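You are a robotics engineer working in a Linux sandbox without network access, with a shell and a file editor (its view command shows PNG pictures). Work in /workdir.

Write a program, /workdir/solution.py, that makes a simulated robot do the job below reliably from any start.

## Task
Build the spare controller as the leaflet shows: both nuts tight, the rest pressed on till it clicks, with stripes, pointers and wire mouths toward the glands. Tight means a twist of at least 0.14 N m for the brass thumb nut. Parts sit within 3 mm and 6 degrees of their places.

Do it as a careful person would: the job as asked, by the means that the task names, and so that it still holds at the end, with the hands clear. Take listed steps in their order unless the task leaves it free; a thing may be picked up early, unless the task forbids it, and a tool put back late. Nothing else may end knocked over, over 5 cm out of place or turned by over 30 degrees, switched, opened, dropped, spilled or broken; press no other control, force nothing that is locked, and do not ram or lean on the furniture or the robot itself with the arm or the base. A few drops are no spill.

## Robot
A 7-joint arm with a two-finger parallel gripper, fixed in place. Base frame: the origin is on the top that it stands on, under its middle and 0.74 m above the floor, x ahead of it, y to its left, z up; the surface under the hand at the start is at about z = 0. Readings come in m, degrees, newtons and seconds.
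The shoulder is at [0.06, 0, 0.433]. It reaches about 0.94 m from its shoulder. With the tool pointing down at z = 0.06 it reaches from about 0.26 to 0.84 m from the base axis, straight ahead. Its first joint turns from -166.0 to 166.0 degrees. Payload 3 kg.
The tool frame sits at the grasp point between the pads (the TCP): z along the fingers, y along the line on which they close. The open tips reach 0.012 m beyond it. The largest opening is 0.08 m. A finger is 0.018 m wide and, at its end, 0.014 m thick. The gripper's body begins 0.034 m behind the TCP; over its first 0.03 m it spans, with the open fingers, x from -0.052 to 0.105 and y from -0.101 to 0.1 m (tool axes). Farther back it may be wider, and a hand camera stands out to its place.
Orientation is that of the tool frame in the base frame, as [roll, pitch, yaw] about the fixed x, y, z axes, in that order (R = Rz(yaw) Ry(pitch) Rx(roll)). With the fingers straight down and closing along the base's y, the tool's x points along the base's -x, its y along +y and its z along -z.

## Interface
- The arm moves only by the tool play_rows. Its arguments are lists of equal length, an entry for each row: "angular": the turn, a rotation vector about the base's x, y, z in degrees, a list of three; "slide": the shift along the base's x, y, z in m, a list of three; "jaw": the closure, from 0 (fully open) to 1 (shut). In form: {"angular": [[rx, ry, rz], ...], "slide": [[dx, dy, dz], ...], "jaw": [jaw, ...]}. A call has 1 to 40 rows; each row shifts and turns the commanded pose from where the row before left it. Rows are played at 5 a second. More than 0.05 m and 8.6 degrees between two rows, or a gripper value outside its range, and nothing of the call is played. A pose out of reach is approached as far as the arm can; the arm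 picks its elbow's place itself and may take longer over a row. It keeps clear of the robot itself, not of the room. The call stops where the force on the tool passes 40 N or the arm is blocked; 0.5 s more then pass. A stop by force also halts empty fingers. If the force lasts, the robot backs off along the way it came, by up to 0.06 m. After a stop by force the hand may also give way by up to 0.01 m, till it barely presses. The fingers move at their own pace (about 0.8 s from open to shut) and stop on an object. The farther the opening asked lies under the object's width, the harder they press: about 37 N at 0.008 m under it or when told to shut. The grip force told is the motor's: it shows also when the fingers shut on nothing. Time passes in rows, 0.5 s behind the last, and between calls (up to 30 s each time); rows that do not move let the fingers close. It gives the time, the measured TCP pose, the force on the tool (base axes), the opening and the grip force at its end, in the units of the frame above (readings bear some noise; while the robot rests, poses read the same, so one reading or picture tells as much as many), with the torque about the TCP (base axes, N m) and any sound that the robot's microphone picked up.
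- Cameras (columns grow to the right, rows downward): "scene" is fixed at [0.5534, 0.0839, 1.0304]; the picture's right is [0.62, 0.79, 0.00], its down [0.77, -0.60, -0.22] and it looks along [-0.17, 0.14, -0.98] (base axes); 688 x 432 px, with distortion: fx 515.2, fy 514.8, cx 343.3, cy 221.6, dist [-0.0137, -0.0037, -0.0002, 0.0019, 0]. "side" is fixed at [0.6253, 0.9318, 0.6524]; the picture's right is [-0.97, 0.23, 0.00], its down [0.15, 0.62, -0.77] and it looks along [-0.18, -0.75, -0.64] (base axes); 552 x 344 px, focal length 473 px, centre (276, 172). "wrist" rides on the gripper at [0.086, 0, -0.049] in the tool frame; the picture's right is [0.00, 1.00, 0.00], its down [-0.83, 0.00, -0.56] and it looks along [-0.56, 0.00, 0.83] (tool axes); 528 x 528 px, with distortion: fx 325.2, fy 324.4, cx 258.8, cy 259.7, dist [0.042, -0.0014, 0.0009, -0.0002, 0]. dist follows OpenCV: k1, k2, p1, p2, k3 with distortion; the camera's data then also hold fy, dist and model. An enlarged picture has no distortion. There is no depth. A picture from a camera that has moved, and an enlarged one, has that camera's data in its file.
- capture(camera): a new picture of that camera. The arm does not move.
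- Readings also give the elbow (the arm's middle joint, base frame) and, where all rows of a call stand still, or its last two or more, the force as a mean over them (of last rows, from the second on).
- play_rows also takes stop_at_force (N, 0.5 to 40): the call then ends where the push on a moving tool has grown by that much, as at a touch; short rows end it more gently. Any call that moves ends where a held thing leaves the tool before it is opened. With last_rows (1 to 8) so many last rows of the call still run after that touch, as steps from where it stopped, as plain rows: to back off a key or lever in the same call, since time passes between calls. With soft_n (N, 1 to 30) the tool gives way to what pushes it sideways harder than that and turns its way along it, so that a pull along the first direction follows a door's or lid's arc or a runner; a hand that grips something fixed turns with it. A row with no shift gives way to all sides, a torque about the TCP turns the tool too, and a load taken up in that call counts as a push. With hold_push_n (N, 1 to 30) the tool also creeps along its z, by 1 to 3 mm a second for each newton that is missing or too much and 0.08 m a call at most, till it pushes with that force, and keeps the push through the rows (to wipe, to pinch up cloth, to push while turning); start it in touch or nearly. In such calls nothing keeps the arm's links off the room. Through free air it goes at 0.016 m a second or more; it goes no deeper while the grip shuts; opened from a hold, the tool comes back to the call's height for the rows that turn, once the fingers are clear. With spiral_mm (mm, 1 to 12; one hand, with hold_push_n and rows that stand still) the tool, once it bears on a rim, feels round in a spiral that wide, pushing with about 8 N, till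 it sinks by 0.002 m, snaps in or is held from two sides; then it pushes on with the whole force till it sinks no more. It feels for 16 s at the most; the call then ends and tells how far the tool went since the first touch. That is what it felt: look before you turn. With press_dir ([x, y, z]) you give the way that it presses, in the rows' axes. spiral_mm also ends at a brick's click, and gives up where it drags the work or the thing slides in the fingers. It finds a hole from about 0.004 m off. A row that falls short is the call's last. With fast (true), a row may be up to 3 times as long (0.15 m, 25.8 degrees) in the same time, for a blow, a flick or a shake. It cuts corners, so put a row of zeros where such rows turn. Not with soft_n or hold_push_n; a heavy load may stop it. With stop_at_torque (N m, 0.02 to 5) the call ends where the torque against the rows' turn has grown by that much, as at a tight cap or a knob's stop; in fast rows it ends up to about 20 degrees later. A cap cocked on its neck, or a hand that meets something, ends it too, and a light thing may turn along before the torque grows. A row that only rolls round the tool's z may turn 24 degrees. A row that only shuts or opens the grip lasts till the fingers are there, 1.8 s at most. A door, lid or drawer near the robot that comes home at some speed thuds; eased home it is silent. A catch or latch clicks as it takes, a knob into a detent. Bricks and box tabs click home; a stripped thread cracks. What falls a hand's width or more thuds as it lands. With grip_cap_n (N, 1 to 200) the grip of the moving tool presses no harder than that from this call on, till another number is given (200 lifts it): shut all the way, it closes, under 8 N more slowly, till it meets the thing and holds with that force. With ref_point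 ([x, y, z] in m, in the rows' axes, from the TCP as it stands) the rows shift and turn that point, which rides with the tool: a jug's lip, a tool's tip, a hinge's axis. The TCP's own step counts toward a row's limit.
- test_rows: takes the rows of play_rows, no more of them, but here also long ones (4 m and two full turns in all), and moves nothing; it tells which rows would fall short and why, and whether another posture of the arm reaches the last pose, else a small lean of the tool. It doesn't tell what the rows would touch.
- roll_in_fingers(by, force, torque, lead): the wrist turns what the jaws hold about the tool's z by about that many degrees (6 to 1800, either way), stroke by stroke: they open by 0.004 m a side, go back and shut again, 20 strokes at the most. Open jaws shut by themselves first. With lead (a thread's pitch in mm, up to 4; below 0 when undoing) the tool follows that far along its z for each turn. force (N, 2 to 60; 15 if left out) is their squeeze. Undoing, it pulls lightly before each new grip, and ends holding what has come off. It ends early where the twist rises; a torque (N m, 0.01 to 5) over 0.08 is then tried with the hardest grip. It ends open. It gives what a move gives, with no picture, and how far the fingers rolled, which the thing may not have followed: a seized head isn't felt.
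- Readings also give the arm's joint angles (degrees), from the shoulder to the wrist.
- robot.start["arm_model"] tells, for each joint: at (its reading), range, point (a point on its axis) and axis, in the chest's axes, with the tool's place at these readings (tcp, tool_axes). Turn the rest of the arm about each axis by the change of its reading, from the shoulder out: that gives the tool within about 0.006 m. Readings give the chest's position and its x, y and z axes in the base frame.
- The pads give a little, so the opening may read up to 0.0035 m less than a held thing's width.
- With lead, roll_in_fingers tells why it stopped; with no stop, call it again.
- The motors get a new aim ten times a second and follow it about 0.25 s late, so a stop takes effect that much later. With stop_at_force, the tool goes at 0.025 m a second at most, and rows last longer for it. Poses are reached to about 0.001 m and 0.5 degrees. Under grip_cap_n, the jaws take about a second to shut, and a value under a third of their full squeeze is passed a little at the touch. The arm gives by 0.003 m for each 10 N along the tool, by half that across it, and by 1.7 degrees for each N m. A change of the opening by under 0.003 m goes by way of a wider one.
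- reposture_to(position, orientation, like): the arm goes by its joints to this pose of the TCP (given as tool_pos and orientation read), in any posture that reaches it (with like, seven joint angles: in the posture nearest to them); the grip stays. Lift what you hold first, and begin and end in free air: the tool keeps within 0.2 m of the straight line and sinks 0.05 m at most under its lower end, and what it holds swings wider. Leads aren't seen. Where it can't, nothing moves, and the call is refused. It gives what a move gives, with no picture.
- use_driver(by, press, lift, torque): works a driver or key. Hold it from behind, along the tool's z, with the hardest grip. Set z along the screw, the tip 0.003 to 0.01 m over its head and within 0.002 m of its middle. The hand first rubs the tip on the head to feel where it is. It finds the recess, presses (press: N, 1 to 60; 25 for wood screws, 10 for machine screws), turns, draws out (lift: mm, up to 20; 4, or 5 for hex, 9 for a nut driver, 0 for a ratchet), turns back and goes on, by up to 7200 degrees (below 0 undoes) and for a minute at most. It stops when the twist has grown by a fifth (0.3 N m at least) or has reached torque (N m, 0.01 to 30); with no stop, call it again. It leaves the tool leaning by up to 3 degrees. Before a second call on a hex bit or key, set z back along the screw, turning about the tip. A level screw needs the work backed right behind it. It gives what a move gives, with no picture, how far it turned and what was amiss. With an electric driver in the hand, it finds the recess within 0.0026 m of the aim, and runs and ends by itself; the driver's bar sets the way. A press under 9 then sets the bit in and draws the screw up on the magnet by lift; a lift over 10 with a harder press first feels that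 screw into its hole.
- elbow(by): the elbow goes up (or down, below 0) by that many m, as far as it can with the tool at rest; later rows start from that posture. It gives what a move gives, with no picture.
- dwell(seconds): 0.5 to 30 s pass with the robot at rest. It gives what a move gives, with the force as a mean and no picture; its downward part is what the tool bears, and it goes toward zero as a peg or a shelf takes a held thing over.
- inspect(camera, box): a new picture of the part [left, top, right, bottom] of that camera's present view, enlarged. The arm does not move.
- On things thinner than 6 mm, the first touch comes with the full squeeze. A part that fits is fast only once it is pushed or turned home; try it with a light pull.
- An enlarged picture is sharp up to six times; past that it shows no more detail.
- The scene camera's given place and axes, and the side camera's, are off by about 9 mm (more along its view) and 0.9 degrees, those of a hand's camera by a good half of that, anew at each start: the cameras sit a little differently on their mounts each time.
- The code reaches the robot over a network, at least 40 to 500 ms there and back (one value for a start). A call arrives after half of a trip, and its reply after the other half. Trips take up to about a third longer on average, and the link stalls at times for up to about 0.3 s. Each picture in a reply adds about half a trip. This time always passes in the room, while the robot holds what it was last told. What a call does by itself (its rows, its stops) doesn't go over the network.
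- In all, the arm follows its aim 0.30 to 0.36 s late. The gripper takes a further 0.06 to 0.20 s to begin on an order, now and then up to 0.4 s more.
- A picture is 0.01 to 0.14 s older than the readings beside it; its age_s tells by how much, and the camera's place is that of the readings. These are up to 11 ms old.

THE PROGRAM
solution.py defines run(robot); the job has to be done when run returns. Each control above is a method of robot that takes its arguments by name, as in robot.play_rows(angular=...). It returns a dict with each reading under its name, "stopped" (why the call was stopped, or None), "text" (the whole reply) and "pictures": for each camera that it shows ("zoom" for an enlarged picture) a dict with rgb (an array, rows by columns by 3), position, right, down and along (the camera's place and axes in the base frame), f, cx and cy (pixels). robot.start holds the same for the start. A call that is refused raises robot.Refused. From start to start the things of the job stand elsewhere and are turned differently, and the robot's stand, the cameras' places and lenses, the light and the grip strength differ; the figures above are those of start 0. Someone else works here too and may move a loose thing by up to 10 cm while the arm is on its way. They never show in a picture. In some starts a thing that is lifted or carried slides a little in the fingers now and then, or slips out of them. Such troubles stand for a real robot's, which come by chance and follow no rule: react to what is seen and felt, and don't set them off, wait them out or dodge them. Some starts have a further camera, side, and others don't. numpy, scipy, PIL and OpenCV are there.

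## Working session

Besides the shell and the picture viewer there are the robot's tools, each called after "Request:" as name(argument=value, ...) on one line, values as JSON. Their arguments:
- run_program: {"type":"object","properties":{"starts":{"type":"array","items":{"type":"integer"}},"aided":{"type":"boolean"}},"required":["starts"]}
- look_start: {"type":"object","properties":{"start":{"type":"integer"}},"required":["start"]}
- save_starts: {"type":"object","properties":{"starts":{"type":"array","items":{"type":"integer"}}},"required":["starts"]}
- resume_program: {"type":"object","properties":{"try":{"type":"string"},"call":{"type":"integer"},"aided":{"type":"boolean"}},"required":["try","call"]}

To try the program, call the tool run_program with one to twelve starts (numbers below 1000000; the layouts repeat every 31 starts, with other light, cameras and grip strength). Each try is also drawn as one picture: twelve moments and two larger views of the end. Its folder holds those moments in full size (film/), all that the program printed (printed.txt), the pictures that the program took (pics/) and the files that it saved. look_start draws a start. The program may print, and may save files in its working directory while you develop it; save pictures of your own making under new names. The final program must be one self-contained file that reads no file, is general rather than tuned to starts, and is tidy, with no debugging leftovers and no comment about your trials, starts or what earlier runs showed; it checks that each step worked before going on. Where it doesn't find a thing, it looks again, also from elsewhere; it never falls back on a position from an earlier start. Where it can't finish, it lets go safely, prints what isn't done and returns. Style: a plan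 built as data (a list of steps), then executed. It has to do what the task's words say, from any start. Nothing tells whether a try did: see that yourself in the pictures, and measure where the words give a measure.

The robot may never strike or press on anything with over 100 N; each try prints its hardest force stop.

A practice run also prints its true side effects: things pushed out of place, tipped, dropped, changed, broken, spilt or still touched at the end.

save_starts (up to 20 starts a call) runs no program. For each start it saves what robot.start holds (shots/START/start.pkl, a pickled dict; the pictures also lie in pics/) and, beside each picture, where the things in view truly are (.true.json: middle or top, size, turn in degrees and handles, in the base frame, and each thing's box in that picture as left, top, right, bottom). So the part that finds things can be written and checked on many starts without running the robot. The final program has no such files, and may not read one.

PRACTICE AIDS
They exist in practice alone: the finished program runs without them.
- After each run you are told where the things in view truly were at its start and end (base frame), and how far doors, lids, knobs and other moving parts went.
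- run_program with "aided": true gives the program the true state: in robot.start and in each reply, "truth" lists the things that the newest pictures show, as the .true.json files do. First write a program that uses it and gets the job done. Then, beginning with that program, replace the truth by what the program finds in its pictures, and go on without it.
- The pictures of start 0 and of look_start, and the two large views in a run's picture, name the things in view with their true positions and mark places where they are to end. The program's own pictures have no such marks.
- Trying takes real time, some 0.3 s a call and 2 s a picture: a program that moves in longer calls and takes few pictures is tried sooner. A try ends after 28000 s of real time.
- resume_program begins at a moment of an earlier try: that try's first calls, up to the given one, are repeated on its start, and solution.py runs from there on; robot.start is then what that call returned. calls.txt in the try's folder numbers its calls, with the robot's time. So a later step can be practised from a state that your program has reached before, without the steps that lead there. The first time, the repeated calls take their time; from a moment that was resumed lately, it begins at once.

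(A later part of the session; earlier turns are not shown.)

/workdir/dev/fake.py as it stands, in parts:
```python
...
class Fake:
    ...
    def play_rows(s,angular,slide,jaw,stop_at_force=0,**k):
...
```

Request:
resume_program(try="026_start94", call=189, aided=true)

```text
start 94: the program ran to its end; ended at 975 s after 52 calls; force stops 0; side effects: none; picture: runs/027_start94/film.png
truly, at the start (base frame, m): circuit board middle [0.683, 0.418, 0.013], turned -136.0 degrees; capacitor middle [0.325, -0.162, 0.011], turned 156.0 degrees; capacitor middle [0.211, 0.141, 0.011], turned 162.0 degrees; relay middle [0.402, 0.328, 0.009], turned 72.0 degrees; blade fuse middle [0.321, 0.136, 0.004], turned 90.0 degrees; two-way terminal plug middle [0.362, 0.24, 0.012], turned 147.0 degrees; three-way terminal plug middle [0.491, 0.213, 0.02], turned 40.0 degrees; four-way terminal plug middle [0.308, 0.311, 0.012], turned -9.0 degrees; control knob middle [0.5, 0.44, 0.009], turned 131.0 degrees; control knob middle [0.776, 0.296, 0.009], turned 142.0 degrees; brass thumb nut middle [0.695, 0.287, 0.01], turned -106.0 degrees; brass thumb nut middle [0.399, 0.199, 0.01], turned -126.0 degrees; short parts holder middle [0.424, 0.0, 0.007], turned -135.0 degrees; long parts holder middle [0.35, 0.046, 0.007], turned -135.0 degrees; pump casing middle [0.237, -0.216, 0.065], turned -135.0 degrees; leaflet middle [0.778, 0.106, 0.133], turned -131.0 degrees
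truly, at the end (base frame, m): circuit board middle [0.548, 0.216, 0.029], turned -135.0 degrees; capacitor middle [0.325, -0.162, 0.011], turned 156.0 degrees; capacitor middle [0.211, 0.141, 0.011], turned 162.0 degrees; relay middle [0.402, 0.328, 0.009], turned 72.0 degrees; blade fuse middle [0.321, 0.136, 0.004], turned 90.0 degrees; two-way terminal plug middle [0.362, 0.24, 0.012], turned 147.0 degrees; three-way terminal plug middle [0.362, 0.438, 0.012], turned 61.0 degrees; four-way terminal plug middle [0.308, 0.311, 0.012], turned -9.0 degrees; control knob middle [0.5, 0.44, 0.009], turned 131.0 degrees; control knob middle [0.776, 0.296, 0.009], turned 142.0 degrees; brass thumb nut middle [0.624, 0.241, 0.027], turned -96.0 degrees; brass thumb nut middle [0.399, 0.199, 0.01], turned -126.0 degrees; leaflet middle [0.778, 0.106, 0.133], turned -131.0 degrees; short parts holder middle [0.424, 0.0, 0.007], turned -135.0 degrees; long parts holder middle [0.35, 0.046, 0.007], turned -135.0 degrees
que': 0.2} 679 [624.2 241.3  40.2] w 0.0293 T -0.01 J7 10.5 fingers rolled: 240.0 | strokes: 3 (0.027, -96.0, 0)
to 41 680 [624.2 241.3  41.2] w 0.0293 T 0.01 J7 10.5  
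{'by': 240, 'lead': 1, 'torque': 0.2} 702 [624.1 241.5  41.1] w 0.0293 T 0.01 J7 58.3 fingers rolled: 240.0 | strokes: 3 (0.027, -98.0, 0)
to 41 703 [624.  241.5  41.1] w 0.0293 T 0.0 J7 58.3  
{'by': 240, 'lead': 1, 'torque': 0.2} 723 [624.  239.6  40.9] w 0.0294 T -0.02 J7 107.2 fingers rolled: 240.0 | strokes: 2 (0.027, -98.0, 0)
to 41 724 [624.  239.6  40.9] w 0.0294 T 0.01 J7 107.2  
{'by': 240, 'lead': 1, 'torque': 0.2} 753 [623.6 241.   40.2] w 0.0294 T 0.0 J7 11.4 fingers rolled: 240.0 | strokes: 3 (0.027, -99.0, 0)
to 41 755 [624.4 240.7  41.2] w 0.0294 T -0.02 J7 11.4  
{'by': 240, 'lead': 1, 'torque': 0.2} 783 [623.7 240.9  41. ] w 0.03 T 0.07 J7 4.9 fingers rolled: 164.0 | strokes: 4 | stopped: the twist at the wrist rose to the torque asked for (0.027, -107.0, 0)
to 40.5 784 [623.8 241.1  40. ] w 0.03 T 0.03 J7 4.9  
{'by': 240, 'lead': 1, 'torque': 0.2} 813 [625.  241.1  40.7] w 0.029 T 0.0 J7 27.1 fingers rolled: 205.0 | strokes: 4 | stopped: the twist at the wrist rose to the torque asked for (0.027, -108.0, 0)
to 40.5 815 [625.  241.1  40.7] w 0.0296 T -0.02 J7 27.1  
{'by': 240, 'lead': 1, 'torque': 0.3} 842 [624.2 241.   39.6] w 0.0291 T 0.0 J7 11.5 fingers rolled: 127.0 | strokes: 4 | stopped: it turns too hard, or the strokes slip, at about 0.26 N m (0.027, -109.0, 0)
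to 43.5 844 [624.  241.1  43.3] w 0.0302 T 0.0 J7 11.5  
{'by': 240, 'lead': 1, 'torque': 0.3} 862 [623.9 242.1  43.4] w 0.029 T -0.04 J7 58.4 fingers rolled: 240.0 | strokes: 3 (0.027, -109.0, 0)
to 40.5 864 [623.7 241.3  40.1] w 0.029 T -0.04 J7 58.2  
{'by': -240, 'lead': -1, 'torque': 1, 'force': 40} 876 [625.1 241.4  41. ] w 0.0291 T 0.02 J7 -140.3 fingers rolled: -240.0 | strokes: 2 (0.028, 117.0, 0)
to 41 878 [625.1 241.4  41. ] w 0.0296 T 0.02 J7 -140.3  
{'by': 480, 'lead': 1, 'torque': 0.2, 'force': 40} 914 [624.4 240.7  39.5] w 0.0293 T -0.03 J7 -32.0 fingers rolled: 480.0 | strokes: 5 (0.027, -111.0, 0)
to 40.5 916 [624.3 240.7  40.5] w 0.0293 T -0.01 J7 -32.0  
{'by': -240, 'lead': -1, 'torque': 1, 'force': 40} 940 [624.6 241.   40.8] w 0.0291 T 0.01 J7 -82.1 fingers rolled: -240.0 | strokes: 3 (0.028, 111.0, 0)
to 41 942 [624.6 241.   40.8] w 0.0297 T 0.01 J7 -82.1  
{'by': 480, 'torque': 0.2} 975 [624.6 241.2  41. ] w 0.0291 T 0.0 J7 15.6 fingers rolled: 480.0 | strokes: 4 (0.027, -96.0, 0)
```

```bash
cd /workdir; head -c 3300 runs/027_start94/printed.txt
```

```text
t: 479.5
tool_pos: [0.6258, 0.2407, 0.0466]
orientation: [179.9, -0.7, -104.6]
contact_force: [0.3, -0.3, 0.5]
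ft_torque: [0.01, 0.0, -0.02]
gripper_width: 0.0297
grasp_force: 0.1
joint angles: [33.3, 51.1, -9.3, 105.0, 15.9, 25.6, -62.5]
elbow: [0.3168, 0.1515, 0.5691]
joints allow a turn about the tool's z of: [210.0, -190.0]
chest position: [-0.0002, 0.0, 0.433]
chest axes: [[1.0, 0.0, 0.0], [0.0, 1.0, 0.0], [0.0, 0.0, 1.0]]
[{'name': 'brass thumb nut', 'centre': [0.624, 0.241, 0.032], 'size': [0.019, 0.019, 0.019], 'yaw': -88.0, 'tilt': 0, 'foot_top_z': [0.023, 0.042]}, {'name': 'brass thumb nut', 'centre': [0.399, 0.199, 0.01], 'size': [0.019, 0.019, 0.019], 'yaw': -126.0, 'tilt': 0, 'foot_top_z': [0.0, 0.019]}]
to 42.5 481 [625.7 241.   42.9] w 0.0297 T 0.02 J7 -62.5  
{'by': 720, 'lead': 1, 'torque': 0.2} 524 [624.4 241.1  40.3] w 0.0293 T 0.01 J7 103.1 fingers rolled: 720.0 | strokes: 5 (0.031, -89.0, 0)
to 42 525 [624.4 241.1  42.2] w 0.0301 T 0.01 J7 103.1  
{'by': 720, 'lead': 1, 'torque': 0.2} 577 [624.4 240.8  41. ] w 0.029 T -0.03 J7 105.7 fingers rolled: 720.0 | strokes: 5 (0.029, -89.0, 0)
to 42 579 [624.5 240.8  41.6] w 0.03 T 0.06 J7 105.7  
{'by': 240, 'lead': 1, 'torque': 0.2} 606 [624.5 241.1  40.5] w 0.0293 T -0.01 J7 9.5 fingers rolled: 240.0 | strokes: 3 (0.029, 30.0, 0)
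to 41 608 [624.6 241.2  41.6] w 0.0301 T 0.01 J7 9.5  
{'by': 240, 'lead': 1, 'torque': 0.2} 628 [624.3 241.3  40.5] w 0.0288 T -0.01 J7 57.6 fingers rolled: 240.0 | strokes: 3 (0.028, 151.0, 0)
to 41 629 [624.1 241.5  41.3] w 0.0304 T -0.01 J7 57.7  
{'by': 240, 'lead': 1, 'torque': 0.2} 647 [624.5 241.4  40.7] w 0.0288 T 0.05 J7 107.5 fingers rolled: 240.0 | strokes: 2 (0.027, -89.0, 0)
to 41 648 [624.5 241.4  40.7] w 0.03 T -0.02 J7 107.5  
{'by': 240, 'lead': 1, 'torque': 0.2} 679 [624.2 241.3  40.2] w 0.0293 T -0.01 J7 10.5 fingers rolled: 240.0 | strokes: 3 (0.027, -96.0, 0)
to 41 680 [624.2 241.3  41.2] w 0.0293 T 0.01 J7 10.5  
{'by': 240, 'lead': 1, 'torque': 0.2} 702 [624.1 241.5  41.1] w 0.0293 T 0.01 J7 58.3 fingers rolled: 240.0 | strokes: 3 (0.027, -98.0, 0)
to 41 703 [624.  241.5  41.1] w 0.0293 T 0.0 J7 58.3  
{'by': 240, 'lead': 1, 'torque': 0.2} 723 [624.  239.6  40.9] w 0.0294 T -0.02 J7 107.2 fingers rolled: 240.0 | strokes: 2 (0.027, -98.0, 0)
to 41 724 [624.  239.6  40.9] w 0.0294 T 0.01 J7 107.2  
{'by': 240, 'lead': 1, 'torque': 0.2} 753 [623.6 241.   40.2] w 0.0294 T 0.0 J7 11.4 fingers rolled: 240.0 | strokes: 3 (0.027, -99.0, 0)
to 41 755 [624.4 240.7  41.2] w 0.0294 T -0.02 J7 11.4  
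{'by': 240, 'lead': 1, 'torque': 0.2} 783 [623.7 240.9  41. ] w 0.03 T 0.07 J7 4.9 fingers rolled: 164.0 | strokes: 4 | stopped: the twist at the wrist rose to the torque asked for (0.027, -107.0, 0)
to 40.5 784 [623.8 241.1  40. ] w 0.03 T 0.03 J7 4.9  
{'by': 240, 'lead': 1, 'torque': 0.2} 813 [625.  241.1  40.7] w 0.029 T 0.0 J7 27.1 fingers rolled: 205.0 | strokes: 4 | stopped: the twist at the wrist rose to the torque asked for (0.027, -108.0, 0)
to 40.5 815 [625.  241.1  40.7] w 0.0296 T -0.02 J7 27.1  
{'by': 240, 'lead': 1, 'torque': 0.3} 842 [624.2 241.   39.6] w 0.0291 T 0.0 J7 11.5 fingers rolled: 127.0 | strokes: 4 | stopped: it turns too hard, or the strokes slip, at about 0.26 N m (0.027, -109.0, 0)
to 43.5 844 [624.  241.1  43.3
```

```bash
cd /workdir; cat > solution.py <<'E'
import numpy as np
BORING=('t','tool_pos','orientation','contact_force','ft_torque','gripper_width','grasp_force','joint angles','elbow','chest position','chest axes','stops so far',"joints allow a turn about the tool's z of",'mean force')
def run(robot):
    S={'r':robot.start}
    def nut():
        r=robot.capture(camera='wrist'); T=[t for t in r['truth'] if 'nut' in t['name'] and abs(t['centre'][0]-.624)<.01]
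        return T and (T[0]['centre'][2],T[0]['yaw'],T[0]['tilt'])
    def show(w,r,look=True):
        S['r']=r; print(w,round(r['t']),*np.round(np.array(r['tool_pos'])*1000,1),'w',round(r['gripper_width']*1000,1),'g',r['grasp_force'],'F',*r['contact_force'],'T',r['ft_torque'][2],'J',*np.round(r['joint angles']).astype(int)[[2,6]],' | '.join(l[:40]+'..'+l[-30:] for l in r['text'].split('\n') if l.split(':')[0] not in BORING),nut() if look else '')
    def roll(by,step,w,cap,look=True,rest=0,**k):
        n=int(np.ceil(abs(by)/step)); r=robot.play_rows(angular=[[0,0,0]]+[[0,0,by/n]]*n+[[0,0,0]]*rest,slide=[[0,0,0]]*(n+1+rest),jaw=[1-w/80]*(n+1+rest),grip_cap_n=cap,**k); show(f'roll {by}',r,look); return r
    d=.0415-S['r']['tool_pos'][2]; show('to',robot.play_rows(angular=[[0,0,0]]*3,slide=[[0,0,d/2]]*2+[[0,0,0]],jaw=[1-30/80]*3),False)
    roll(120,24,30,200,False,fast=True)
    for i in range(10):
        roll(-240,24,0,15,i>5,fast=True)
        y=S['r']['orientation'][2]
        r=roll(-40,4,0,200,True,stop_at_torque=.17)
        if r['stopped']: break
        roll(280,24,30,200,False,fast=True)
    show('dwell',robot.dwell(seconds=1),False)
    for T,st in ((.17,2),(.2,2),(.25,2),(.5,2)):
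        roll(50,5,0,200); roll(0.1,1,30,200,False); roll(20,5,30,200,False)
        roll(-70,st,0,200,stop_at_torque=T)
    roll(10,24,30,200,True)
E
```

```text
(no output)
```

Request:
resume_program(try="026_start94", call=189, aided=true)

```text
start 94: the program ran to its end; ended at 636 s after 67 calls; force stops 0; side effects: none; picture: runs/028_start94/film.png
truly, at the start (base frame, m): circuit board middle [0.683, 0.418, 0.013], turned -136.0 degrees; capacitor middle [0.325, -0.162, 0.011], turned 156.0 degrees; capacitor middle [0.211, 0.141, 0.011], turned 162.0 degrees; relay middle [0.402, 0.328, 0.009], turned 72.0 degrees; blade fuse middle [0.321, 0.136, 0.004], turned 90.0 degrees; two-way terminal plug middle [0.362, 0.24, 0.012], turned 147.0 degrees; three-way terminal plug middle [0.491, 0.213, 0.02], turned 40.0 degrees; four-way terminal plug middle [0.308, 0.311, 0.012], turned -9.0 degrees; control knob middle [0.5, 0.44, 0.009], turned 131.0 degrees; control knob middle [0.776, 0.296, 0.009], turned 142.0 degrees; brass thumb nut middle [0.695, 0.287, 0.01], turned -106.0 degrees; brass thumb nut middle [0.399, 0.199, 0.01], turned -126.0 degrees; short parts holder middle [0.424, 0.0, 0.007], turned -135.0 degrees; long parts holder middle [0.35, 0.046, 0.007], turned -135.0 degrees; pump casing middle [0.237, -0.216, 0.065], turned -135.0 degrees; leaflet middle [0.778, 0.106, 0.133], turned -131.0 degrees
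truly, at the end (base frame, m): circuit board middle [0.548, 0.216, 0.029], turned -135.0 degrees; capacitor middle [0.211, 0.141, 0.011], turned 162.0 degrees; relay middle [0.402, 0.328, 0.009], turned 72.0 degrees; blade fuse middle [0.321, 0.136, 0.004], turned 90.0 degrees; two-way terminal plug middle [0.362, 0.24, 0.012], turned 147.0 degrees; three-way terminal plug middle [0.362, 0.438, 0.012], turned 61.0 degrees; four-way terminal plug middle [0.308, 0.311, 0.012], turned -9.0 degrees; control knob middle [0.5, 0.44, 0.009], turned 131.0 degrees; control knob middle [0.776, 0.296, 0.009], turned 142.0 degrees; brass thumb nut middle [0.624, 0.241, 0.027], turned -101.0 degrees; brass thumb nut middle [0.399, 0.199, 0.01], turned -126.0 degrees; leaflet middle [0.778, 0.106, 0.133], turned -131.0 degrees; short parts holder middle [0.424, 0.0, 0.007], turned -135.0 degrees; long parts holder middle [0.35, 0.046, 0.007], turned -135.0 degrees
1 T 0.01 J 10 -159  
roll -240 548 624.2 241.4 40.9 w 18.6 g 13.4 F -2.4 1.1 0.6 T 0.03 J -30 37  (0.028, -151.0, 0)
roll -40 551 624.4 241.4 40.9 w 18.1 g 29.0 F -4.1 -0.2 0.0 T 0.02 J -34 74  (0.028, 169.0, 0)
roll 280 555 624.9 241.2 41.6 w 29.7 g 0.3 F -0.3 0.3 0.0 T 0.0 J 9 -160  
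roll -240 558 624.6 241.0 40.8 w 17.9 g 13.5 F -3.7 -0.5 -0.5 T 0.01 J -30 37  (0.028, -61.0, 0)
roll -40 562 624.4 241.2 40.8 w 17.6 g 28.8 F -4.3 -3.2 0.1 T 0.1 J -34 74  (0.027, -98.0, 0)
roll 280 566 625.2 240.8 41.5 w 30.0 g 0.1 F -0.3 0.4 -0.1 T 0.0 J 10 -159  
roll -240 570 624.8 240.4 41.6 w 18.8 g 15.1 F -1.9 -3.2 0.0 T 0.05 J -29 38  (0.027, -104.0, 0)
roll -40 572 624.6 241.0 41.6 w 18.0 g 28.3 F 0.0 -0.2 0.2 T -0.06 J -31 54 stopped in row 7: the torque grew by the..d pose is now the measured one (0.027, -106.0, 0)
dwell 574 624.6 241.0 41.6 w 17.9 g 28.2 F 0.6 0.3 0.3 T 0.06 J -31 54  
roll 50 577 625.0 241.0 41.6 w 17.9 g 28.6 F 0.6 1.0 0.1 T 0.0 J -24 10  (0.028, -60.0, 0)
roll 0.1 578 625.0 241.0 41.6 w 29.6 g 0.1 F -0.1 -0.3 0.5 T -0.02 J -24 10  
roll 20 580 624.5 240.7 41.6 w 29.6 g 0.1 F 0.2 0.3 0.5 T -0.02 J -20 -8  
roll -70 587 624.5 241.1 41.6 w 18.0 g 29.0 F 0.1 0.4 -0.1 T -0.05 J -26 26 stopped in row 21: the torque grew by th..d pose is now the measured one (0.027, -98.0, 0)
roll 50 590 624.4 241.1 41.7 w 17.8 g 29.2 F 0.7 -0.4 -0.6 T 0.0 J -19 -18  (0.028, -55.0, 0)
roll 0.1 591 624.3 241.1 41.5 w 29.5 g 0.1 F -0.1 0.3 0.8 T 0.0 J -19 -18  
roll 20 593 624.6 241.2 41.7 w 29.5 g 0.0 F -1.0 0.1 0.2 T -0.01 J -15 -34  
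roll -70 604 624.3 241.2 41.7 w 18.0 g 29.2 F 0.2 -0.6 -0.9 T -0.03 J -25 24 stopped in row 36: the torque grew by th..d pose is now the measured one (0.027, -101.0, 0)
roll 50 607 624.3 241.0 41.7 w 18.0 g 28.6 F 0.5 0.2 -0.7 T -0.01 J -18 -19  (0.028, -54.0, 0)
roll 0.1 608 624.3 241.0 41.7 w 29.7 g 0.0 F 0.1 0.4 0.6 T 0.02 J -18 -19  
roll 20 610 624.4 241.5 41.8 w 29.7 g 0.0 F 0.1 -1.2 0.0 T 0.0 J -14 -35  
roll -70 620 624.1 241.3 41.7 w 17.7 g 28.7 F -1.0 -1.2 0.6 T 0.18 J -25 24  (0.027, -101.0, 0)
roll 50 624 624.1 241.0 41.8 w 17.7 g 28.8 F 0.1 -1.0 -0.1 T 0.05 J -17 -18  (0.028, -54.0, 0)
roll 0.1 625 624.1 240.9 41.7 w 29.7 g 0.1 F 0.0 -0.8 0.3 T -0.02 J -17 -18  
roll 20 627 624.3 241.5 41.6 w 29.7 g 0.0 F -0.6 0.3 0.0 T 0.04 J -14 -34  
roll -70 635 624.3 241.1 41.6 w 17.6 g 29.5 F -0.3 -1.3 0.6 T 0.17 J -25 24  (0.027, -101.0, 0)
roll 10 636 624.4 241.4 42.6 w 29.6 g 0.1 F 0.4 0.5 0.9 T -0.03 J -24 15  (0.027, -101.0, 0)
```

```bash
cd /workdir; head -c 3000 runs/028_start94/printed.txt
```

```text
to 481 625.7 241.0 41.6 w 29.7 g 0.1 F -0.2 0.0 -0.4 T 0.01 J -9 -62  
roll 120 483 625.6 242.0 41.2 w 29.7 g 0.0 F 0.2 0.0 1.0 T 0.03 J 11 -158  
roll -240 486 623.8 241.9 40.3 w 18.1 g 14.0 F -3.2 1.1 0.3 T 0.03 J -28 38  
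roll -40 489 624.2 242.2 40.5 w 17.9 g 28.9 F -2.0 1.8 0.2 T 0.04 J -34 74  (0.032, -9.0, 0)
roll 280 493 625.7 241.0 41.5 w 29.6 g 0.1 F -0.6 0.4 0.7 T -0.02 J 11 -158  
roll -240 496 623.8 241.6 40.9 w 18.3 g 13.7 F -3.3 2.3 -0.3 T 0.01 J -28 37  
roll -40 499 624.3 241.8 40.8 w 17.6 g 28.8 F -3.1 -0.9 0.5 T 0.02 J -34 74  (0.031, 80.0, 0)
roll 280 503 625.6 241.6 41.4 w 29.7 g 0.1 F -0.3 -0.1 -0.6 T 0.0 J 10 -158  
roll -240 506 624.1 241.3 40.7 w 18.1 g 13.1 F -3.3 1.7 0.0 T 0.01 J -28 38  
roll -40 509 624.3 241.4 40.7 w 17.9 g 28.4 F -3.7 0.4 -0.2 T 0.03 J -34 74  (0.03, 170.0, 0)
roll 280 513 624.9 240.9 41.1 w 29.9 g 0.0 F -0.7 0.8 -0.2 T 0.01 J 10 -160  
roll -240 517 624.5 241.3 40.4 w 18.0 g 13.3 F -3.8 0.1 -0.1 T 0.02 J -29 38  
roll -40 520 624.6 241.3 40.4 w 17.7 g 28.9 F -3.5 -0.6 -0.5 T 0.03 J -35 74  (0.03, -100.0, 0)
roll 280 523 624.9 241.3 41.6 w 29.9 g 0.0 F 0.0 -0.3 0.2 T -0.01 J 9 -160  
roll -240 527 624.6 240.9 41.0 w 18.2 g 13.0 F -4.7 0.1 -0.7 T 0.04 J -30 37  
roll -40 530 624.4 240.8 40.9 w 17.6 g 29.2 F -4.6 -3.4 -0.9 T 0.0 J -34 74  (0.029, -11.0, 0)
roll 280 534 625.1 241.5 42.1 w 29.8 g 0.1 F 0.8 -0.2 0.3 T 0.01 J 10 -159  
roll -240 538 624.5 241.1 41.3 w 18.2 g 13.3 F -3.3 -0.8 -0.7 T -0.01 J -29 38  
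roll -40 541 624.4 241.0 41.2 w 18.0 g 29.0 F -3.5 -2.5 0.7 T 0.02 J -35 74  (0.029, 79.0, 0)
roll 280 545 625.3 241.6 41.2 w 29.9 g 0.0 F -0.7 0.7 0.1 T 0.01 J 10 -159  
roll -240 548 624.2 241.4 40.9 w 18.6 g 13.4 F -2.4 1.1 0.6 T 0.03 J -30 37  (0.028, -151.0, 0)
roll -40 551 624.4 241.4 40.9 w 18.1 g 29.0 F -4.1 -0.2 0.0 T 0.02 J -34 74  (0.028, 169.0, 0)
roll 280 555 624.9 241.2 41.6 w 29.7 g 0.3 F -0.3 0.3 0.0 T 0.0 J 9 -160  
roll -240 558 624.6 241.0 40.8 w 17.9 g 13.5 F -3.7 -0.5 -0.5 T 0.01 J -30 37  (0.028, -61.0, 0)
roll -40 562 624.4 241.2 40.8 w 17.6 g 28.8 F -4.3 -3.2 0.1 T 0.1 J -34 74  (0.027, -98.0, 0)
roll 280 566 625.2 240.8 41.5 w 30.0 g 0.1 F -0.3 0.4 -0.1 T 0.0 J 10 -159  
roll -240 570 624.8 240.4 41.6 w 18.8 g 15.1 F -1.9 -3.2 0.0 T 0.05 J -29 38  (0.027, -104.0, 0)
roll -40 572 624.6 241.0 41.6 w 18.0 g 28.3 F 0.0 -0.2 0.2 T -0.06 J -31 54 stopped in row 7: the torque grew by the..d pose is now the measured one (0.027, -106.0, 0)
dwell 574 624.6 241.0 41.6 w 17.9 g 28.2 F 0.6 0.3 0.3 T 0.06 J -31 54  
roll 50 577 625.0 241.0 41.6 w 17.9 g 28.6 F 0.6 1.0 0.1 T 0.0 J -24 10  (0.028, -60.0, 0)
roll 0.1 578 625.0 241.0 41.6 w 29.6 g 0.1 F -0.1 -0.3 0.5 T -0.02 J -24 10  
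roll 20 580 624.5 240.7 41.6 w 29.6 g 0.1 F 0.2 0.3 0.5 T -0.02 J -20 -8  
roll -70 587 624.5 241.1 41.6 w 18.0 g 29.0 F 0.1 0.4 -0.1 T -0.05 J -26 26 stopped in row 21: the torque grew by th..d pose is now the measured one (0.027, -98.0, 0)
roll 50 590 624.4 241.1 41.7 w 17.8 g 29.2 F 0.7 -0.4 -0.6 T 0.0 
```

```bash
cd /workdir; ls; ls src dev; wc -l src/*.py dev/*; cat mk; cat res; free -m; nproc
```

```text
dev
mk
pics
res
runs
shots
solution.py
src
start0
tab.py
dev:
M0.npy
M0t.npy
a1.py
a2.py
a3.py
ba.py
c1.py
c2.py
d.py
e.py
f1.py
fake.py
g1.py
g2.py
h1.py
h2.py
hook.py
k1.py
m1.py
m2.py
m3.py
m4.py
mont.py
mount0.npy
o1.py
p1.py
pic.py
pl.py
pl2.py
q1.py
q2.py
s1.py
s2.py
show
sq
st
st.py
t1.py
tools.py
v1.py
v10.py
v11.py
v12.py
v2.py
v3.py
v4.py
v5.py
v6.py
v7.py
v8.py
v9.py
w1.py
w2.py
w3.py
w4.py
w5.py
w6.py
x0.py
x1.py
z.py

src:
01_geom.py
02_models.py
03_view.py
04_world.py
05_kinematics.py
06_arm.py
07_colour.py
08_scene.py
09_grasps.py
10_skills.py
11_plan.py
   218 src/01_geom.py
   123 src/02_models.py
   178 src/03_view.py
    66 src/04_world.py
    72 src/05_kinematics.py
   149 src/06_arm.py
   347 src/07_colour.py
   339 src/08_scene.py
   273 src/09_grasps.py
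   219 src/10_skills.py
   149 src/11_plan.py
     2 dev/M0.npy
     1 dev/M0t.npy
    14 dev/a1.py
    10 dev/a2.py
    14 dev/a3.py
    67 dev/ba.py
    19 dev/c1.py
    54 dev/c2.py
    16 dev/d.py
    23 dev/e.py
    23 dev/f1.py
   111 dev/fake.py
    37 dev/g1.py
    12 dev/g2.py
    12 dev/h1.py
    20 dev/h2.py
   120 dev/hook.py
    12 dev/k1.py
    27 dev/m1.py
    35 dev/m2.py
    31 dev/m3.py
    15 dev/m4.py
    16 dev/mont.py
     1 dev/mount0.npy
    17 dev/o1.py
    24 dev/p1.py
    15 dev/pic.py
    11 dev/pl.py
    11 dev/pl2.py
    19 dev/q1.py
     2 dev/q2.py
     8 dev/s1.py
    19 dev/s2.py
     3 dev/show
     3 dev/sq
     4 dev/st
     5 dev/st.py
    13 dev/t1.py
    79 dev/tools.py
     9 dev/v1.py
    18 dev/v10.py
    10 dev/v11.py
     7 dev/v12.py
    11 dev/v2.py
    30 dev/v3.py
    11 dev/v4.py
    19 dev/v5.py
     8 dev/v6.py
    27 dev/v7.py
    22 dev/v8.py
    12 dev/v9.py
    17 dev/w1.py
    30 dev/w2.py
    11 dev/w3.py
    18 dev/w4.py
    24 dev/w5.py
     6 dev/w6.py
    77 dev/x0.py
    65 dev/x1.py
     5 dev/z.py
  3495 total
#!/bin/sh
cat src/*.py "$@" > solution.py
#!/usr/bin/env python3
# res RUN [title-prefix [steps]] : list states or build solution.py to resume at one
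import sys,glob,pickle,subprocess,base64,zlib
d=glob.glob(f'/workdir/runs/{sys.argv[1]}*')[0]; S=pickle.load(open(d+'/states.pkl','rb'))
if len(sys.argv)<3: print({n:s['title'] for n,s in S.items()}); sys.exit()
n=[n for n,s in S.items() if s['title'].startswith(sys.argv[2])][0]
open('/tmp/res.py','w').write(f"import base64,zlib\nRESUME=pickle.loads(zlib.decompress(base64.b64decode({base64.b64encode(zlib.compress(pickle.dumps(S[n])))!r})))\n"+(f"ONLY=[{sys.argv[3]}]\n" if len(sys.argv)>3 else ''))
subprocess.run(['./mk','dev/hook.py','/tmp/res.py']+sys.argv[4:],cwd='/workdir'); print('resume',d.split('/')[-1],'call',n)
               total        used        free      shared  buff/cache   available
Mem:            3987         326        3723          13         123        3660
Swap:              0           0           0
2
```

```bash
cd /workdir; cat src/01_geom.py src/02_models.py
```

```text
import contextlib
import functools
import itertools
import re
from types import SimpleNamespace

import cv2
import numpy as np
from scipy.optimize import least_squares
from scipy.spatial.transform import Rotation

# ---------------------------------------------------------------- geometry
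# Lengths are in mm and angles in degrees. A pose is a 4 x 4 matrix.

X, Y, Z = np.eye(3)


def unit(v):
    return v / np.maximum(np.linalg.norm(v, axis=-1, keepdims=True), 1e-12)


def shift(*xyz):
    pose = np.eye(4)
    pose[:3, 3] = np.hstack(xyz)
    return pose


def turn(rotvec):
    pose = np.eye(4)
    pose[:3, :3] = cv2.Rodrigues(np.radians(np.asarray(rotvec, float)))[0]
    return pose


def inverse(pose):
    return np.linalg.inv(pose)


def apply(pose, points):
    return np.asarray(points) @ pose[:3, :3].T + pose[:3, 3]


def nudged(pose, twist):
    """The pose shifted by twist[:3] and turned about its own origin by twist[3:]."""
    moved = turn(twist[3:]) @ pose
    moved[:3, 3] = pose[:3, 3] + twist[:3]
    return moved


def twist_between(a, b):
    """The twist with which nudged() takes pose a to pose b."""
    rotvec = Rotation.from_matrix(b[:3, :3] @ a[:3, :3].T).as_rotvec(degrees=True)
    return np.r_[b[:3, 3] - a[:3, 3], rotvec]


def gap(a, b):
    """The distance and the angle between two poses."""
    twist = twist_between(a, b)
    return np.linalg.norm(twist[:3]), np.linalg.norm(twist[3:])


def angle(u, v):
    return np.degrees(np.arccos(np.clip(unit(u) @ unit(v), -1, 1)))


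def heading(v):
    return np.degrees(np.arctan2(v[1], v[0]))


def flat(x, y, yaw, z=0.0):
    return shift(x, y, z) @ turn(Z * yaw)


class Solid:
    """A convex prism: an anticlockwise outline drawn from z0 to z1, then placed."""

    def __init__(self, outline, z0, z1, paint, place=None, taper=1.0, bevel=0.0):
        outline = np.asarray(outline, float)
        count, middle = len(outline), outline.mean(0)
        low = np.c_[outline, np.full(count, z0)]
        high = np.c_[middle + (outline - middle) * taper, np.full(count, z1)]
        self.corners = apply(np.eye(4) if place is None else place, np.r_[low, high])
        self.paint, self.bevel = paint, bevel
        self.shade = {"white": 1, "black": -1}.get(paint, 0) * (z1 - z0 < 0.1)  # of a mark against its face
        ring = [(i, (i + 1) % count) for i in range(count)]
        self.faces = [[i, j, j + count, i + count] for i, j in ring]
        self.faces += [list(range(count))[::-1], list(range(count, 2 * count))]
        a, b, c = (self.corners[[face[k] for face in self.faces]] for k in range(3))
        self.normals = unit(np.cross(b - a, c - b))
        self.offsets = (self.normals * a).sum(1)
        # Each edge: its two corners, then the two faces that meet in it.
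        self.edges = np.array([edge for i, j in ring for edge in (
            (i, j, i, count), (i + count, j + count, i, count + 1), (j, j + count, i, j))])


def oblong(x, y, width, depth, radius=0.0):
    signs = np.array([(1, 1), (-1, 1), (-1, -1), (1, -1)])
    corners = (x, y) + signs * (width / 2 - radius, depth / 2 - radius)
    if not radius:
        return corners
    arcs = np.radians(90 * np.arange(4)[:, None] + np.linspace(0, 90, 5))
    return (corners[:, None] + radius * np.stack([np.cos(arcs), np.sin(arcs)], -1)).reshape(-1, 2)


def circle(x, y, diameter, sides=24):
    around = np.radians(np.arange(sides) * 360 / sides)
    return (x, y) + diameter / 2 * np.c_[np.cos(around), np.sin(around)]


def ring(middle, diameter, count=12):
    return middle + np.c_[circle(0, 0, diameter, count), np.zeros(count)]


def block(x, y, width, depth, z0, z1, paint, **more):
    return Solid(oblong(x, y, width, depth), z0, z1, paint, **more)


def post(x, y, diameter, z0, z1, paint, sides=24, **more):
    return Solid(circle(x, y, diameter, sides), z0, z1, paint, **more)


def mark(outline, z, paint, place=None):
    """A flat patch on a face."""
    return Solid(outline, z - 0.01, z + 0.03, paint, place)


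class Shape:
    """A thing made of solids, with sample points on its edges and faces, that far apart."""

    def __init__(self, solids, spacing=1.0):
        self.solids, self.spacing = solids, spacing
        self.corners = np.concatenate([s.corners for s in solids])
        self.low, self.high = self.corners.min(0), self.corners.max(0)
        self.middle = (self.low + self.high) / 2
        self.radius = np.linalg.norm(self.corners - self.middle, axis=1).max()
        self.middles = np.array([s.corners.mean(0) for s in solids])
        self.radii = np.array([np.linalg.norm(s.corners - s.corners.mean(0), axis=1).max() for s in solids])

    def distance(self, points, most=1e3, paint=None):
        """A lower bound of each point's distance (in the shape's frame), told up to most."""
        distances = np.full(len(points), float(most))
        close = np.flatnonzero(np.abs(points - self.middle).max(1, initial=0) < self.radius + most)
        points = points[close]
        for solid in self.solids:
            if paint in (None, solid.paint):
                boxed = (points > solid.corners.min(0) - most) & (points < solid.corners.max(0) + most)
                near = np.flatnonzero(boxed.all(1))
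                outside = (points[near] @ solid.normals.T - solid.offsets).max(1)
                distances[close[near]] = np.minimum(distances[close[near]], outside)
        return distances

    def hides(self, points, eye):
        """Which of the points (in the shape's frame) it hides from the eye."""
        hidden, rays = np.zeros(len(points), bool), eye - points
        lengths, offs = np.linalg.norm(rays, axis=1), eye - self.middles
        passes = (offs ** 2).sum(1, keepdims=True) - (offs @ rays.T / lengths) ** 2 < self.radii[:, None] ** 2
        for solid, passing in zip(self.solids, passes):
            near = np.flatnonzero(passing & ~hidden)
            if len(near):
                room, rate = solid.offsets[:, None] - solid.normals @ points[near].T, solid.normals @ rays[near].T
                reached = room / np.where(np.abs(rate) < 1e-9, 1e-9, rate)
                enter = np.where(rate <= -1e-9, reached, 0).max(0)
                leave = np.where(rate > -1e-9, reached, 1).min(0)
                hidden[near] = (leave - enter) * lengths[near] > 0.02
        return hidden

    def edges(self):
        """Samples along the edges, less those where two solids of one paint lie flush."""
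        ends = np.concatenate([s.corners[s.edges[:, :2]] for s in self.solids])
        sides = np.concatenate([s.normals[s.edges[:, 2:]] for s in self.solids])
        owners = [s for s in self.solids for _ in s.edges]
        lengths = np.linalg.norm(ends[:, 1] - ends[:, 0], axis=1)
        sharp = (sides[:, 0] * sides[:, 1]).sum(1) < 0.8
        counts = np.diff(np.round(np.r_[0, np.cumsum(lengths * (lengths > 0.1))] / self.spacing)).astype(int)
        edge = np.repeat(np.arange(len(counts)), counts)
        part_way = np.concatenate([(np.arange(n) + 1) / (n + 1) for n in counts])
        points = ends[edge, 0] + (ends[edge, 1] - ends[edge, 0]) * part_way[:, None]
        paints = np.array([s.paint for s in owners])[edge]
        keep = np.ones(len(edge), bool)
        for paint in set(paints):
            own = np.flatnonzero((paints == paint) & sharp[edge])
            a, b = 0.3 * sides[edge[own]].transpose(1, 0, 2)
            before, behind, beyond = (self.distance(points[own] + by, 1, paint) < 0 for by in (a - b, b - a, a + b))
            keep[own] = ~((before != behind) & ~beyond)
        edge = edge[keep]
        return SimpleNamespace(points=points[keep], tangents=unit(ends[edge, 1] - ends[edge, 0]), sides=sides[edge],
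                               sharp=sharp[edge], bevels=np.array([s.bevel for s in owners])[edge],
                               shades=np.array([s.shade for s in owners])[edge])

    def edges_seen(self, eye):
        """The visible edge samples: their places, tangents, ways outward across the view and shades."""
        edges = self.edges
        sight = unit(eye - edges.points)
        facing = np.einsum("nkj,nj->nk", edges.sides, sight) > 0
        outline = facing[:, 0] != facing[:, 1]
        across = np.cross(edges.tangents, sight)
        seen = (outline | facing.all(1) & edges.sharp) & (np.linalg.norm(across, axis=1) > 0.25)
        points, outward, across = edges.points[seen], edges.sides[seen].sum(1), unit(across[seen])
        sideways = np.where(edges.shades[seen, None], edges.sides[seen, 0], outward)
        across *= np.where((across * sideways).sum(1) < 0, -1, 1)[:, None]
        clear = ~self.hides(points + 0.12 * unit(outward), eye)
        rounding = np.where(outline[seen, None], across, unit(outward)) - outward
        points = points + (edges.bevels * edges.sharp)[seen, None] * rounding
        return points[clear], edges.tangents[seen][clear], across[clear], edges.shades[seen][clear]

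    @functools.cache
    def skin(self, spacing):
        """Samples spread evenly over the open faces, with their normals and paints."""
        fans = [(s.corners[[face[0], b, c]], normal, s.paint) for s in self.solids
                for face, normal in zip(s.faces, s.normals) for b, c in zip(face[1:], face[2:])]
        corners, normals, paints = map(np.array, zip(*fans))
        areas = np.linalg.norm(np.cross(corners[:, 1] - corners[:, 0], corners[:, 2] - corners[:, 0]), axis=1) / 2
        fan = np.searchsorted(np.cumsum(areas), np.arange(0.5 * spacing ** 2, areas.sum(), spacing ** 2))
        shares = np.arange(1, len(fan) + 1)[:, None] * (0.7548777, 0.5698403) % 1
        shares = np.where(shares.sum(1, keepdims=True) > 1, 1 - shares, shares)
        points = corners[fan, 0] + np.einsum("nk,nkj->nj", shares, corners[fan, 1:] - corners[fan, :1])
        free = self.distance(points + 0.015 * normals[fan], 1) > 0
        return SimpleNamespace(points=points[free], normals=normals[fan][free], paints=paints[fan][free])


# ---------------------------------------------------------------- the things of the job
# Case and board share a frame: x along the long side, the glands toward -y.
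# A part's origin is where it bears on its seat, with z up and its marked side toward -y.

FRONT = turn(X * 90)  # stands an outline up, facing -y
PIN = 7.4  # the length of pins, blades and plug feet
FLOOR, RIM, WALL = 8.0, 25.5, 65.0  # the case's inner level, its height, and half its depth
POST = 16.0  # the board's level in the case
STUDS = ((-72, 36), (72, -14))
SOCKET = 10.0  # the sockets' level on the board
WAY = 7.62  # the plugs' pitch


def pair(x, y, apart, width, depth, z, paint):
    return [mark(oblong(x + side * apart, y, width, depth), z, paint) for side in (-1, 1)]


def pins(apart, width, depth, paint):
    return [block(side * apart, 0, width, depth, -PIN, 0, paint) for side in (-1, 1)]


def case_solids():
    outer, inner = oblong(0, 0, 191.7, 129.8, 9.2), oblong(0, 0, 185.2, 123.2, 6.7)
    solids = [Solid([outer[k - 1], outer[k], inner[k], inner[k - 1]], 3, RIM, "pale") for k in range(len(outer))]
    solids.append(Solid(inner, 3, FLOOR, "pale"))
    for x, y in STUDS + ((-72, -42), (72, -42), (72, 42), (0, 36), (0, -36), (40, 0), (-40, 0)):
        solids.append(post(x, y, 11, FLOOR, POST - 0.2, "pale", 16, taper=0.8))
    solids += [post(x, y, 5, POST - 1, 30.5, "steel", 12) for x, y in STUDS]
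    for side in (-1, 1):
        solids += [block(105 * side, 0, 22, 43.4, 0, 4.3, "pale"), post(107.4 * side, 0, 8.7, 4, 9, "steel", 12)]
    return solids + [post(x, 13.7, 19, WALL - 1, WALL + 18.5, "black", 12, place=FRONT) for x in (-50, -12, 32)]


def board_solids():
    solids = [block(0, 0, 166, 104, 0, 2, "blue")]
    for x, y in STUDS:
        solids += [mark(circle(x, y, 13.5), 2, "steel"), mark(circle(x, y, 6.6), 2.02, "any")]
    for x in (-36, -4):
        solids += [block(x, 32.7, 22, 17.6, 2, SOCKET, "black"), mark(oblong(x, 25.3, 8.1, 2.7), SOCKET, "white")]
        solids += pair(x, 33, 5, 4.9, 4.9, SOCKET, "black")
    solids += [block(-52, -2.2, 25, 18.5, 2, SOCKET, "black")] + pair(-52, -2, 6, 8.7, 4.1, SOCKET, "black")
    solids += [block(38, -0.1, 30.6, 11.2, 2, SOCKET, "black")] + pair(38, 0, 8, 10.8, 4.2, SOCKET, "black")
    for x, ways in ((-50, 2), (-12, 3), (32, 4)):
        solids.append(block(x, -36, ways * WAY + 3.2, 13, 2, SOCKET, "green"))
        solids.append(mark(oblong(x, -36, ways * WAY - 0.6, 9.2), SOCKET, "any"))
    for x in (34, 66):
        solids += [block(x, 34, 12, 12, 2, 9.7, "blue"), post(x, 34, 5, 9.7, 20, "steel", 12)]
    return solids + [block(5 * fin, 1, 2, 18, 2, 26, "steel") for fin in range(-3, 4)]


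def short_holder_solids():
    solids = [block(0, 0, 156, 48, 0, 5, "grey", bevel=1)]
    for x in (-55, 0):
        solids += [block(x, 0, 27, 22, 5, 14, "grey")] + pair(x, 0, 5, 4.2, 4.2, 14, "any")
    return solids + [block(55, 0, 30, 23, 5, 14, "grey")] + pair(55, 0, 6, 8.2, 3.5, 14, "any")


def long_holder_solids():
    solids = [block(0, 0, 204, 48, 0, 5, "grey", bevel=1), block(-78, 0, 35, 16, 5, 14, "grey")]
    for x, ways in ((-25.75, 2), (22.5, 3), (78.5, 4)):
        solids += [block(x, 0, ways * WAY + 7.1, 17, 5, 14, "grey"), mark(oblong(x, 0, ways * WAY + 0.9, 10), 14, "any")]
    return solids + pair(-78, 0, 8, 10, 3.4, 14, "any")


def capacitor_solids():
    around = np.radians(np.linspace(-116, -64, 4))
    arc = np.c_[np.cos(around), np.sin(around)]
    stripe = Solid(np.r_[11.2 * arc, 9.2 * arc[[-1, 0]]], 0.9, 34.1, "white", bevel=0.3)
    body = post(0, 0, 21.8, 0, 34, "black", bevel=1, place=turn(Z * 7.5))
    return [body, stripe, mark(circle(0, 0, 17.2), 34, "steel")] + pins(5, 2, 2, "steel")


def plug_solids(ways):
    solids = [block(0, 0, ways * WAY + 0.7, 14, 0, 17, "green", bevel=0.6),
              block(0, 0, ways * WAY - 1.2, 8, -PIN, 0, "green")]
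    for x in (np.arange(ways) - (ways - 1) / 2) * WAY:
        solids += [mark(circle(x, 0.7, 5.4, 16), 17, "steel"), mark(oblong(x, 7.3, 5.1, 5.1), 7, "black", FRONT)]
    return solids


class Kind:
    """A sort of thing: its shape and chief paint, and for a part the size of its body.

    alike is the least turn about z after which it looks the same, bulk what the hand keeps clear of,
    handle the middle and size of what the pads bear on, and entry how far it goes into or onto its seat."""

    def __init__(self, name, solids, paint, size=None, alike=360, is_round=False, spacing=0.8, bulk=None,
                 handle=None, entry=PIN):
        self.name, self.paint, self.size, self.alike, self.is_round = name, paint, size, alike, is_round
        self.shape, self.bulk, self.entry = Shape(solids, spacing), bulk or solids, entry
        self.centre = Z * size[2] / 2 if size else self.shape.middle
        self.handle = np.array(handle or (self.centre, size or 3 * [0]), float)
        self.pins = self.shape.corners[self.shape.corners[:, 2] < -1]


CASE = Kind("case", case_solids(), "pale", spacing=2.0)
CASE_BLOCK = Shape([Solid(oblong(0, 0, 191.7, 129.8, 9.2), 3, RIM, "not wood"), block(0, 0, 232, 43.4, 0, 4.3, "not wood")]
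                   + [post(x, 13.7, 19, WALL - 1, WALL + 17, "not wood", 8, place=FRONT) for x in (-50, -12, 32)])
BOARD = Kind("circuit board", board_solids(), "blue", spacing=1.5, handle=((0, 1, 14), (32, 18, 24)), entry=14.5)
SHORT_HOLDER = Kind("short holder", short_holder_solids(), "grey", spacing=1.5)
LONG_HOLDER = Kind("long holder", long_holder_solids(), "grey", spacing=1.5)
LEAFLET = Kind("leaflet", [block(0, 151, 422, 302, -1, 0, "not wood", place=turn(X * 61))], "not wood", spacing=5.0,
               bulk=[block(0, 100 + 0.277 * z, 426, 200 - 0.554 * z, 0, z + 7, "any") for z in range(0, 264, 7)]
               + [block(0, 680, 3000, 1000, 0, 1000, "any")])  # with the wall behind it
PLATE = Kind("robot's plate", [block(-26, 42.5, 346, 345, 68, 102, "not wood"), post(0, 0, 270, 0, 68, "not wood", 16)], "not wood")

CAPACITOR = Kind("capacitor", capacitor_solids(), "black", (22, 22, 34), is_round=True)
RELAY = Kind("relay", [block(0, 0, 24, 18, 0, 25, "orange", bevel=0.7)] + pins(6, 6, 1.4, "brass"),
             "orange", (24, 18, 25), alike=180)
FUSE = Kind("fuse", [block(0, 0, 28, 8.2, 0, 18, "yellow", bevel=0.6), block(0, 0, 29.2, 9.2, 18, 21, "yellow", bevel=0.5)]
            + pins(8, 8, 1.4, "steel"), "yellow", (29.2, 9.2, 21), alike=180, handle=((0, 0, 19.5), (29.2, 9.2, 3)))
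PLUGS = {ways: Kind(f"{ways}-way plug", plug_solids(ways), "green", (ways * WAY + 0.7, 14, 17)) for ways in (2, 3, 4)}
KNOB = Kind("knob", [post(0, 0, 16.2, 0, 15.3, "black"), post(0, 0, 14.4, 14, 16.8, "black"),
                     mark(oblong(0, -3.6, 1.5, 7.3), 16.8, "white"), mark(oblong(0, 8.5, 1.5, 15), 8.2, "white", FRONT)],
            "black", (15.6, 15.6, 16.8), is_round=True, spacing=0.6, handle=((0, 0, 7.7), (16.2, 16.2, 15.3)), entry=9.5)
NUT = Kind("thumb nut", [post(0, 0, 11.7, 0, 9, "brass"), post(0, 0, 18.8, 9, 19, "brass", bevel=0.7),
                         mark(circle(0, 0, 5.9), 19, "black")],
           "brass", (19, 19, 19), alike=0, is_round=True, handle=((0, 0, 14), (18.8, 18.8, 10)), entry=12.5)
PARTS = {CAPACITOR: 2, RELAY: 1, FUSE: 1, PLUGS[2]: 1, PLUGS[3]: 1, PLUGS[4]: 1, KNOB: 2, NUT: 2}
FLAT_THINGS = {BOARD: 70, LONG_HOLDER: 40, SHORT_HOLDER: 40}  # with the width of a patch of their paint
HOLDERS = {CAPACITOR: (SHORT_HOLDER, (-55, 0)), RELAY: (SHORT_HOLDER, (55,)), FUSE: (LONG_HOLDER, (-78,))}
```

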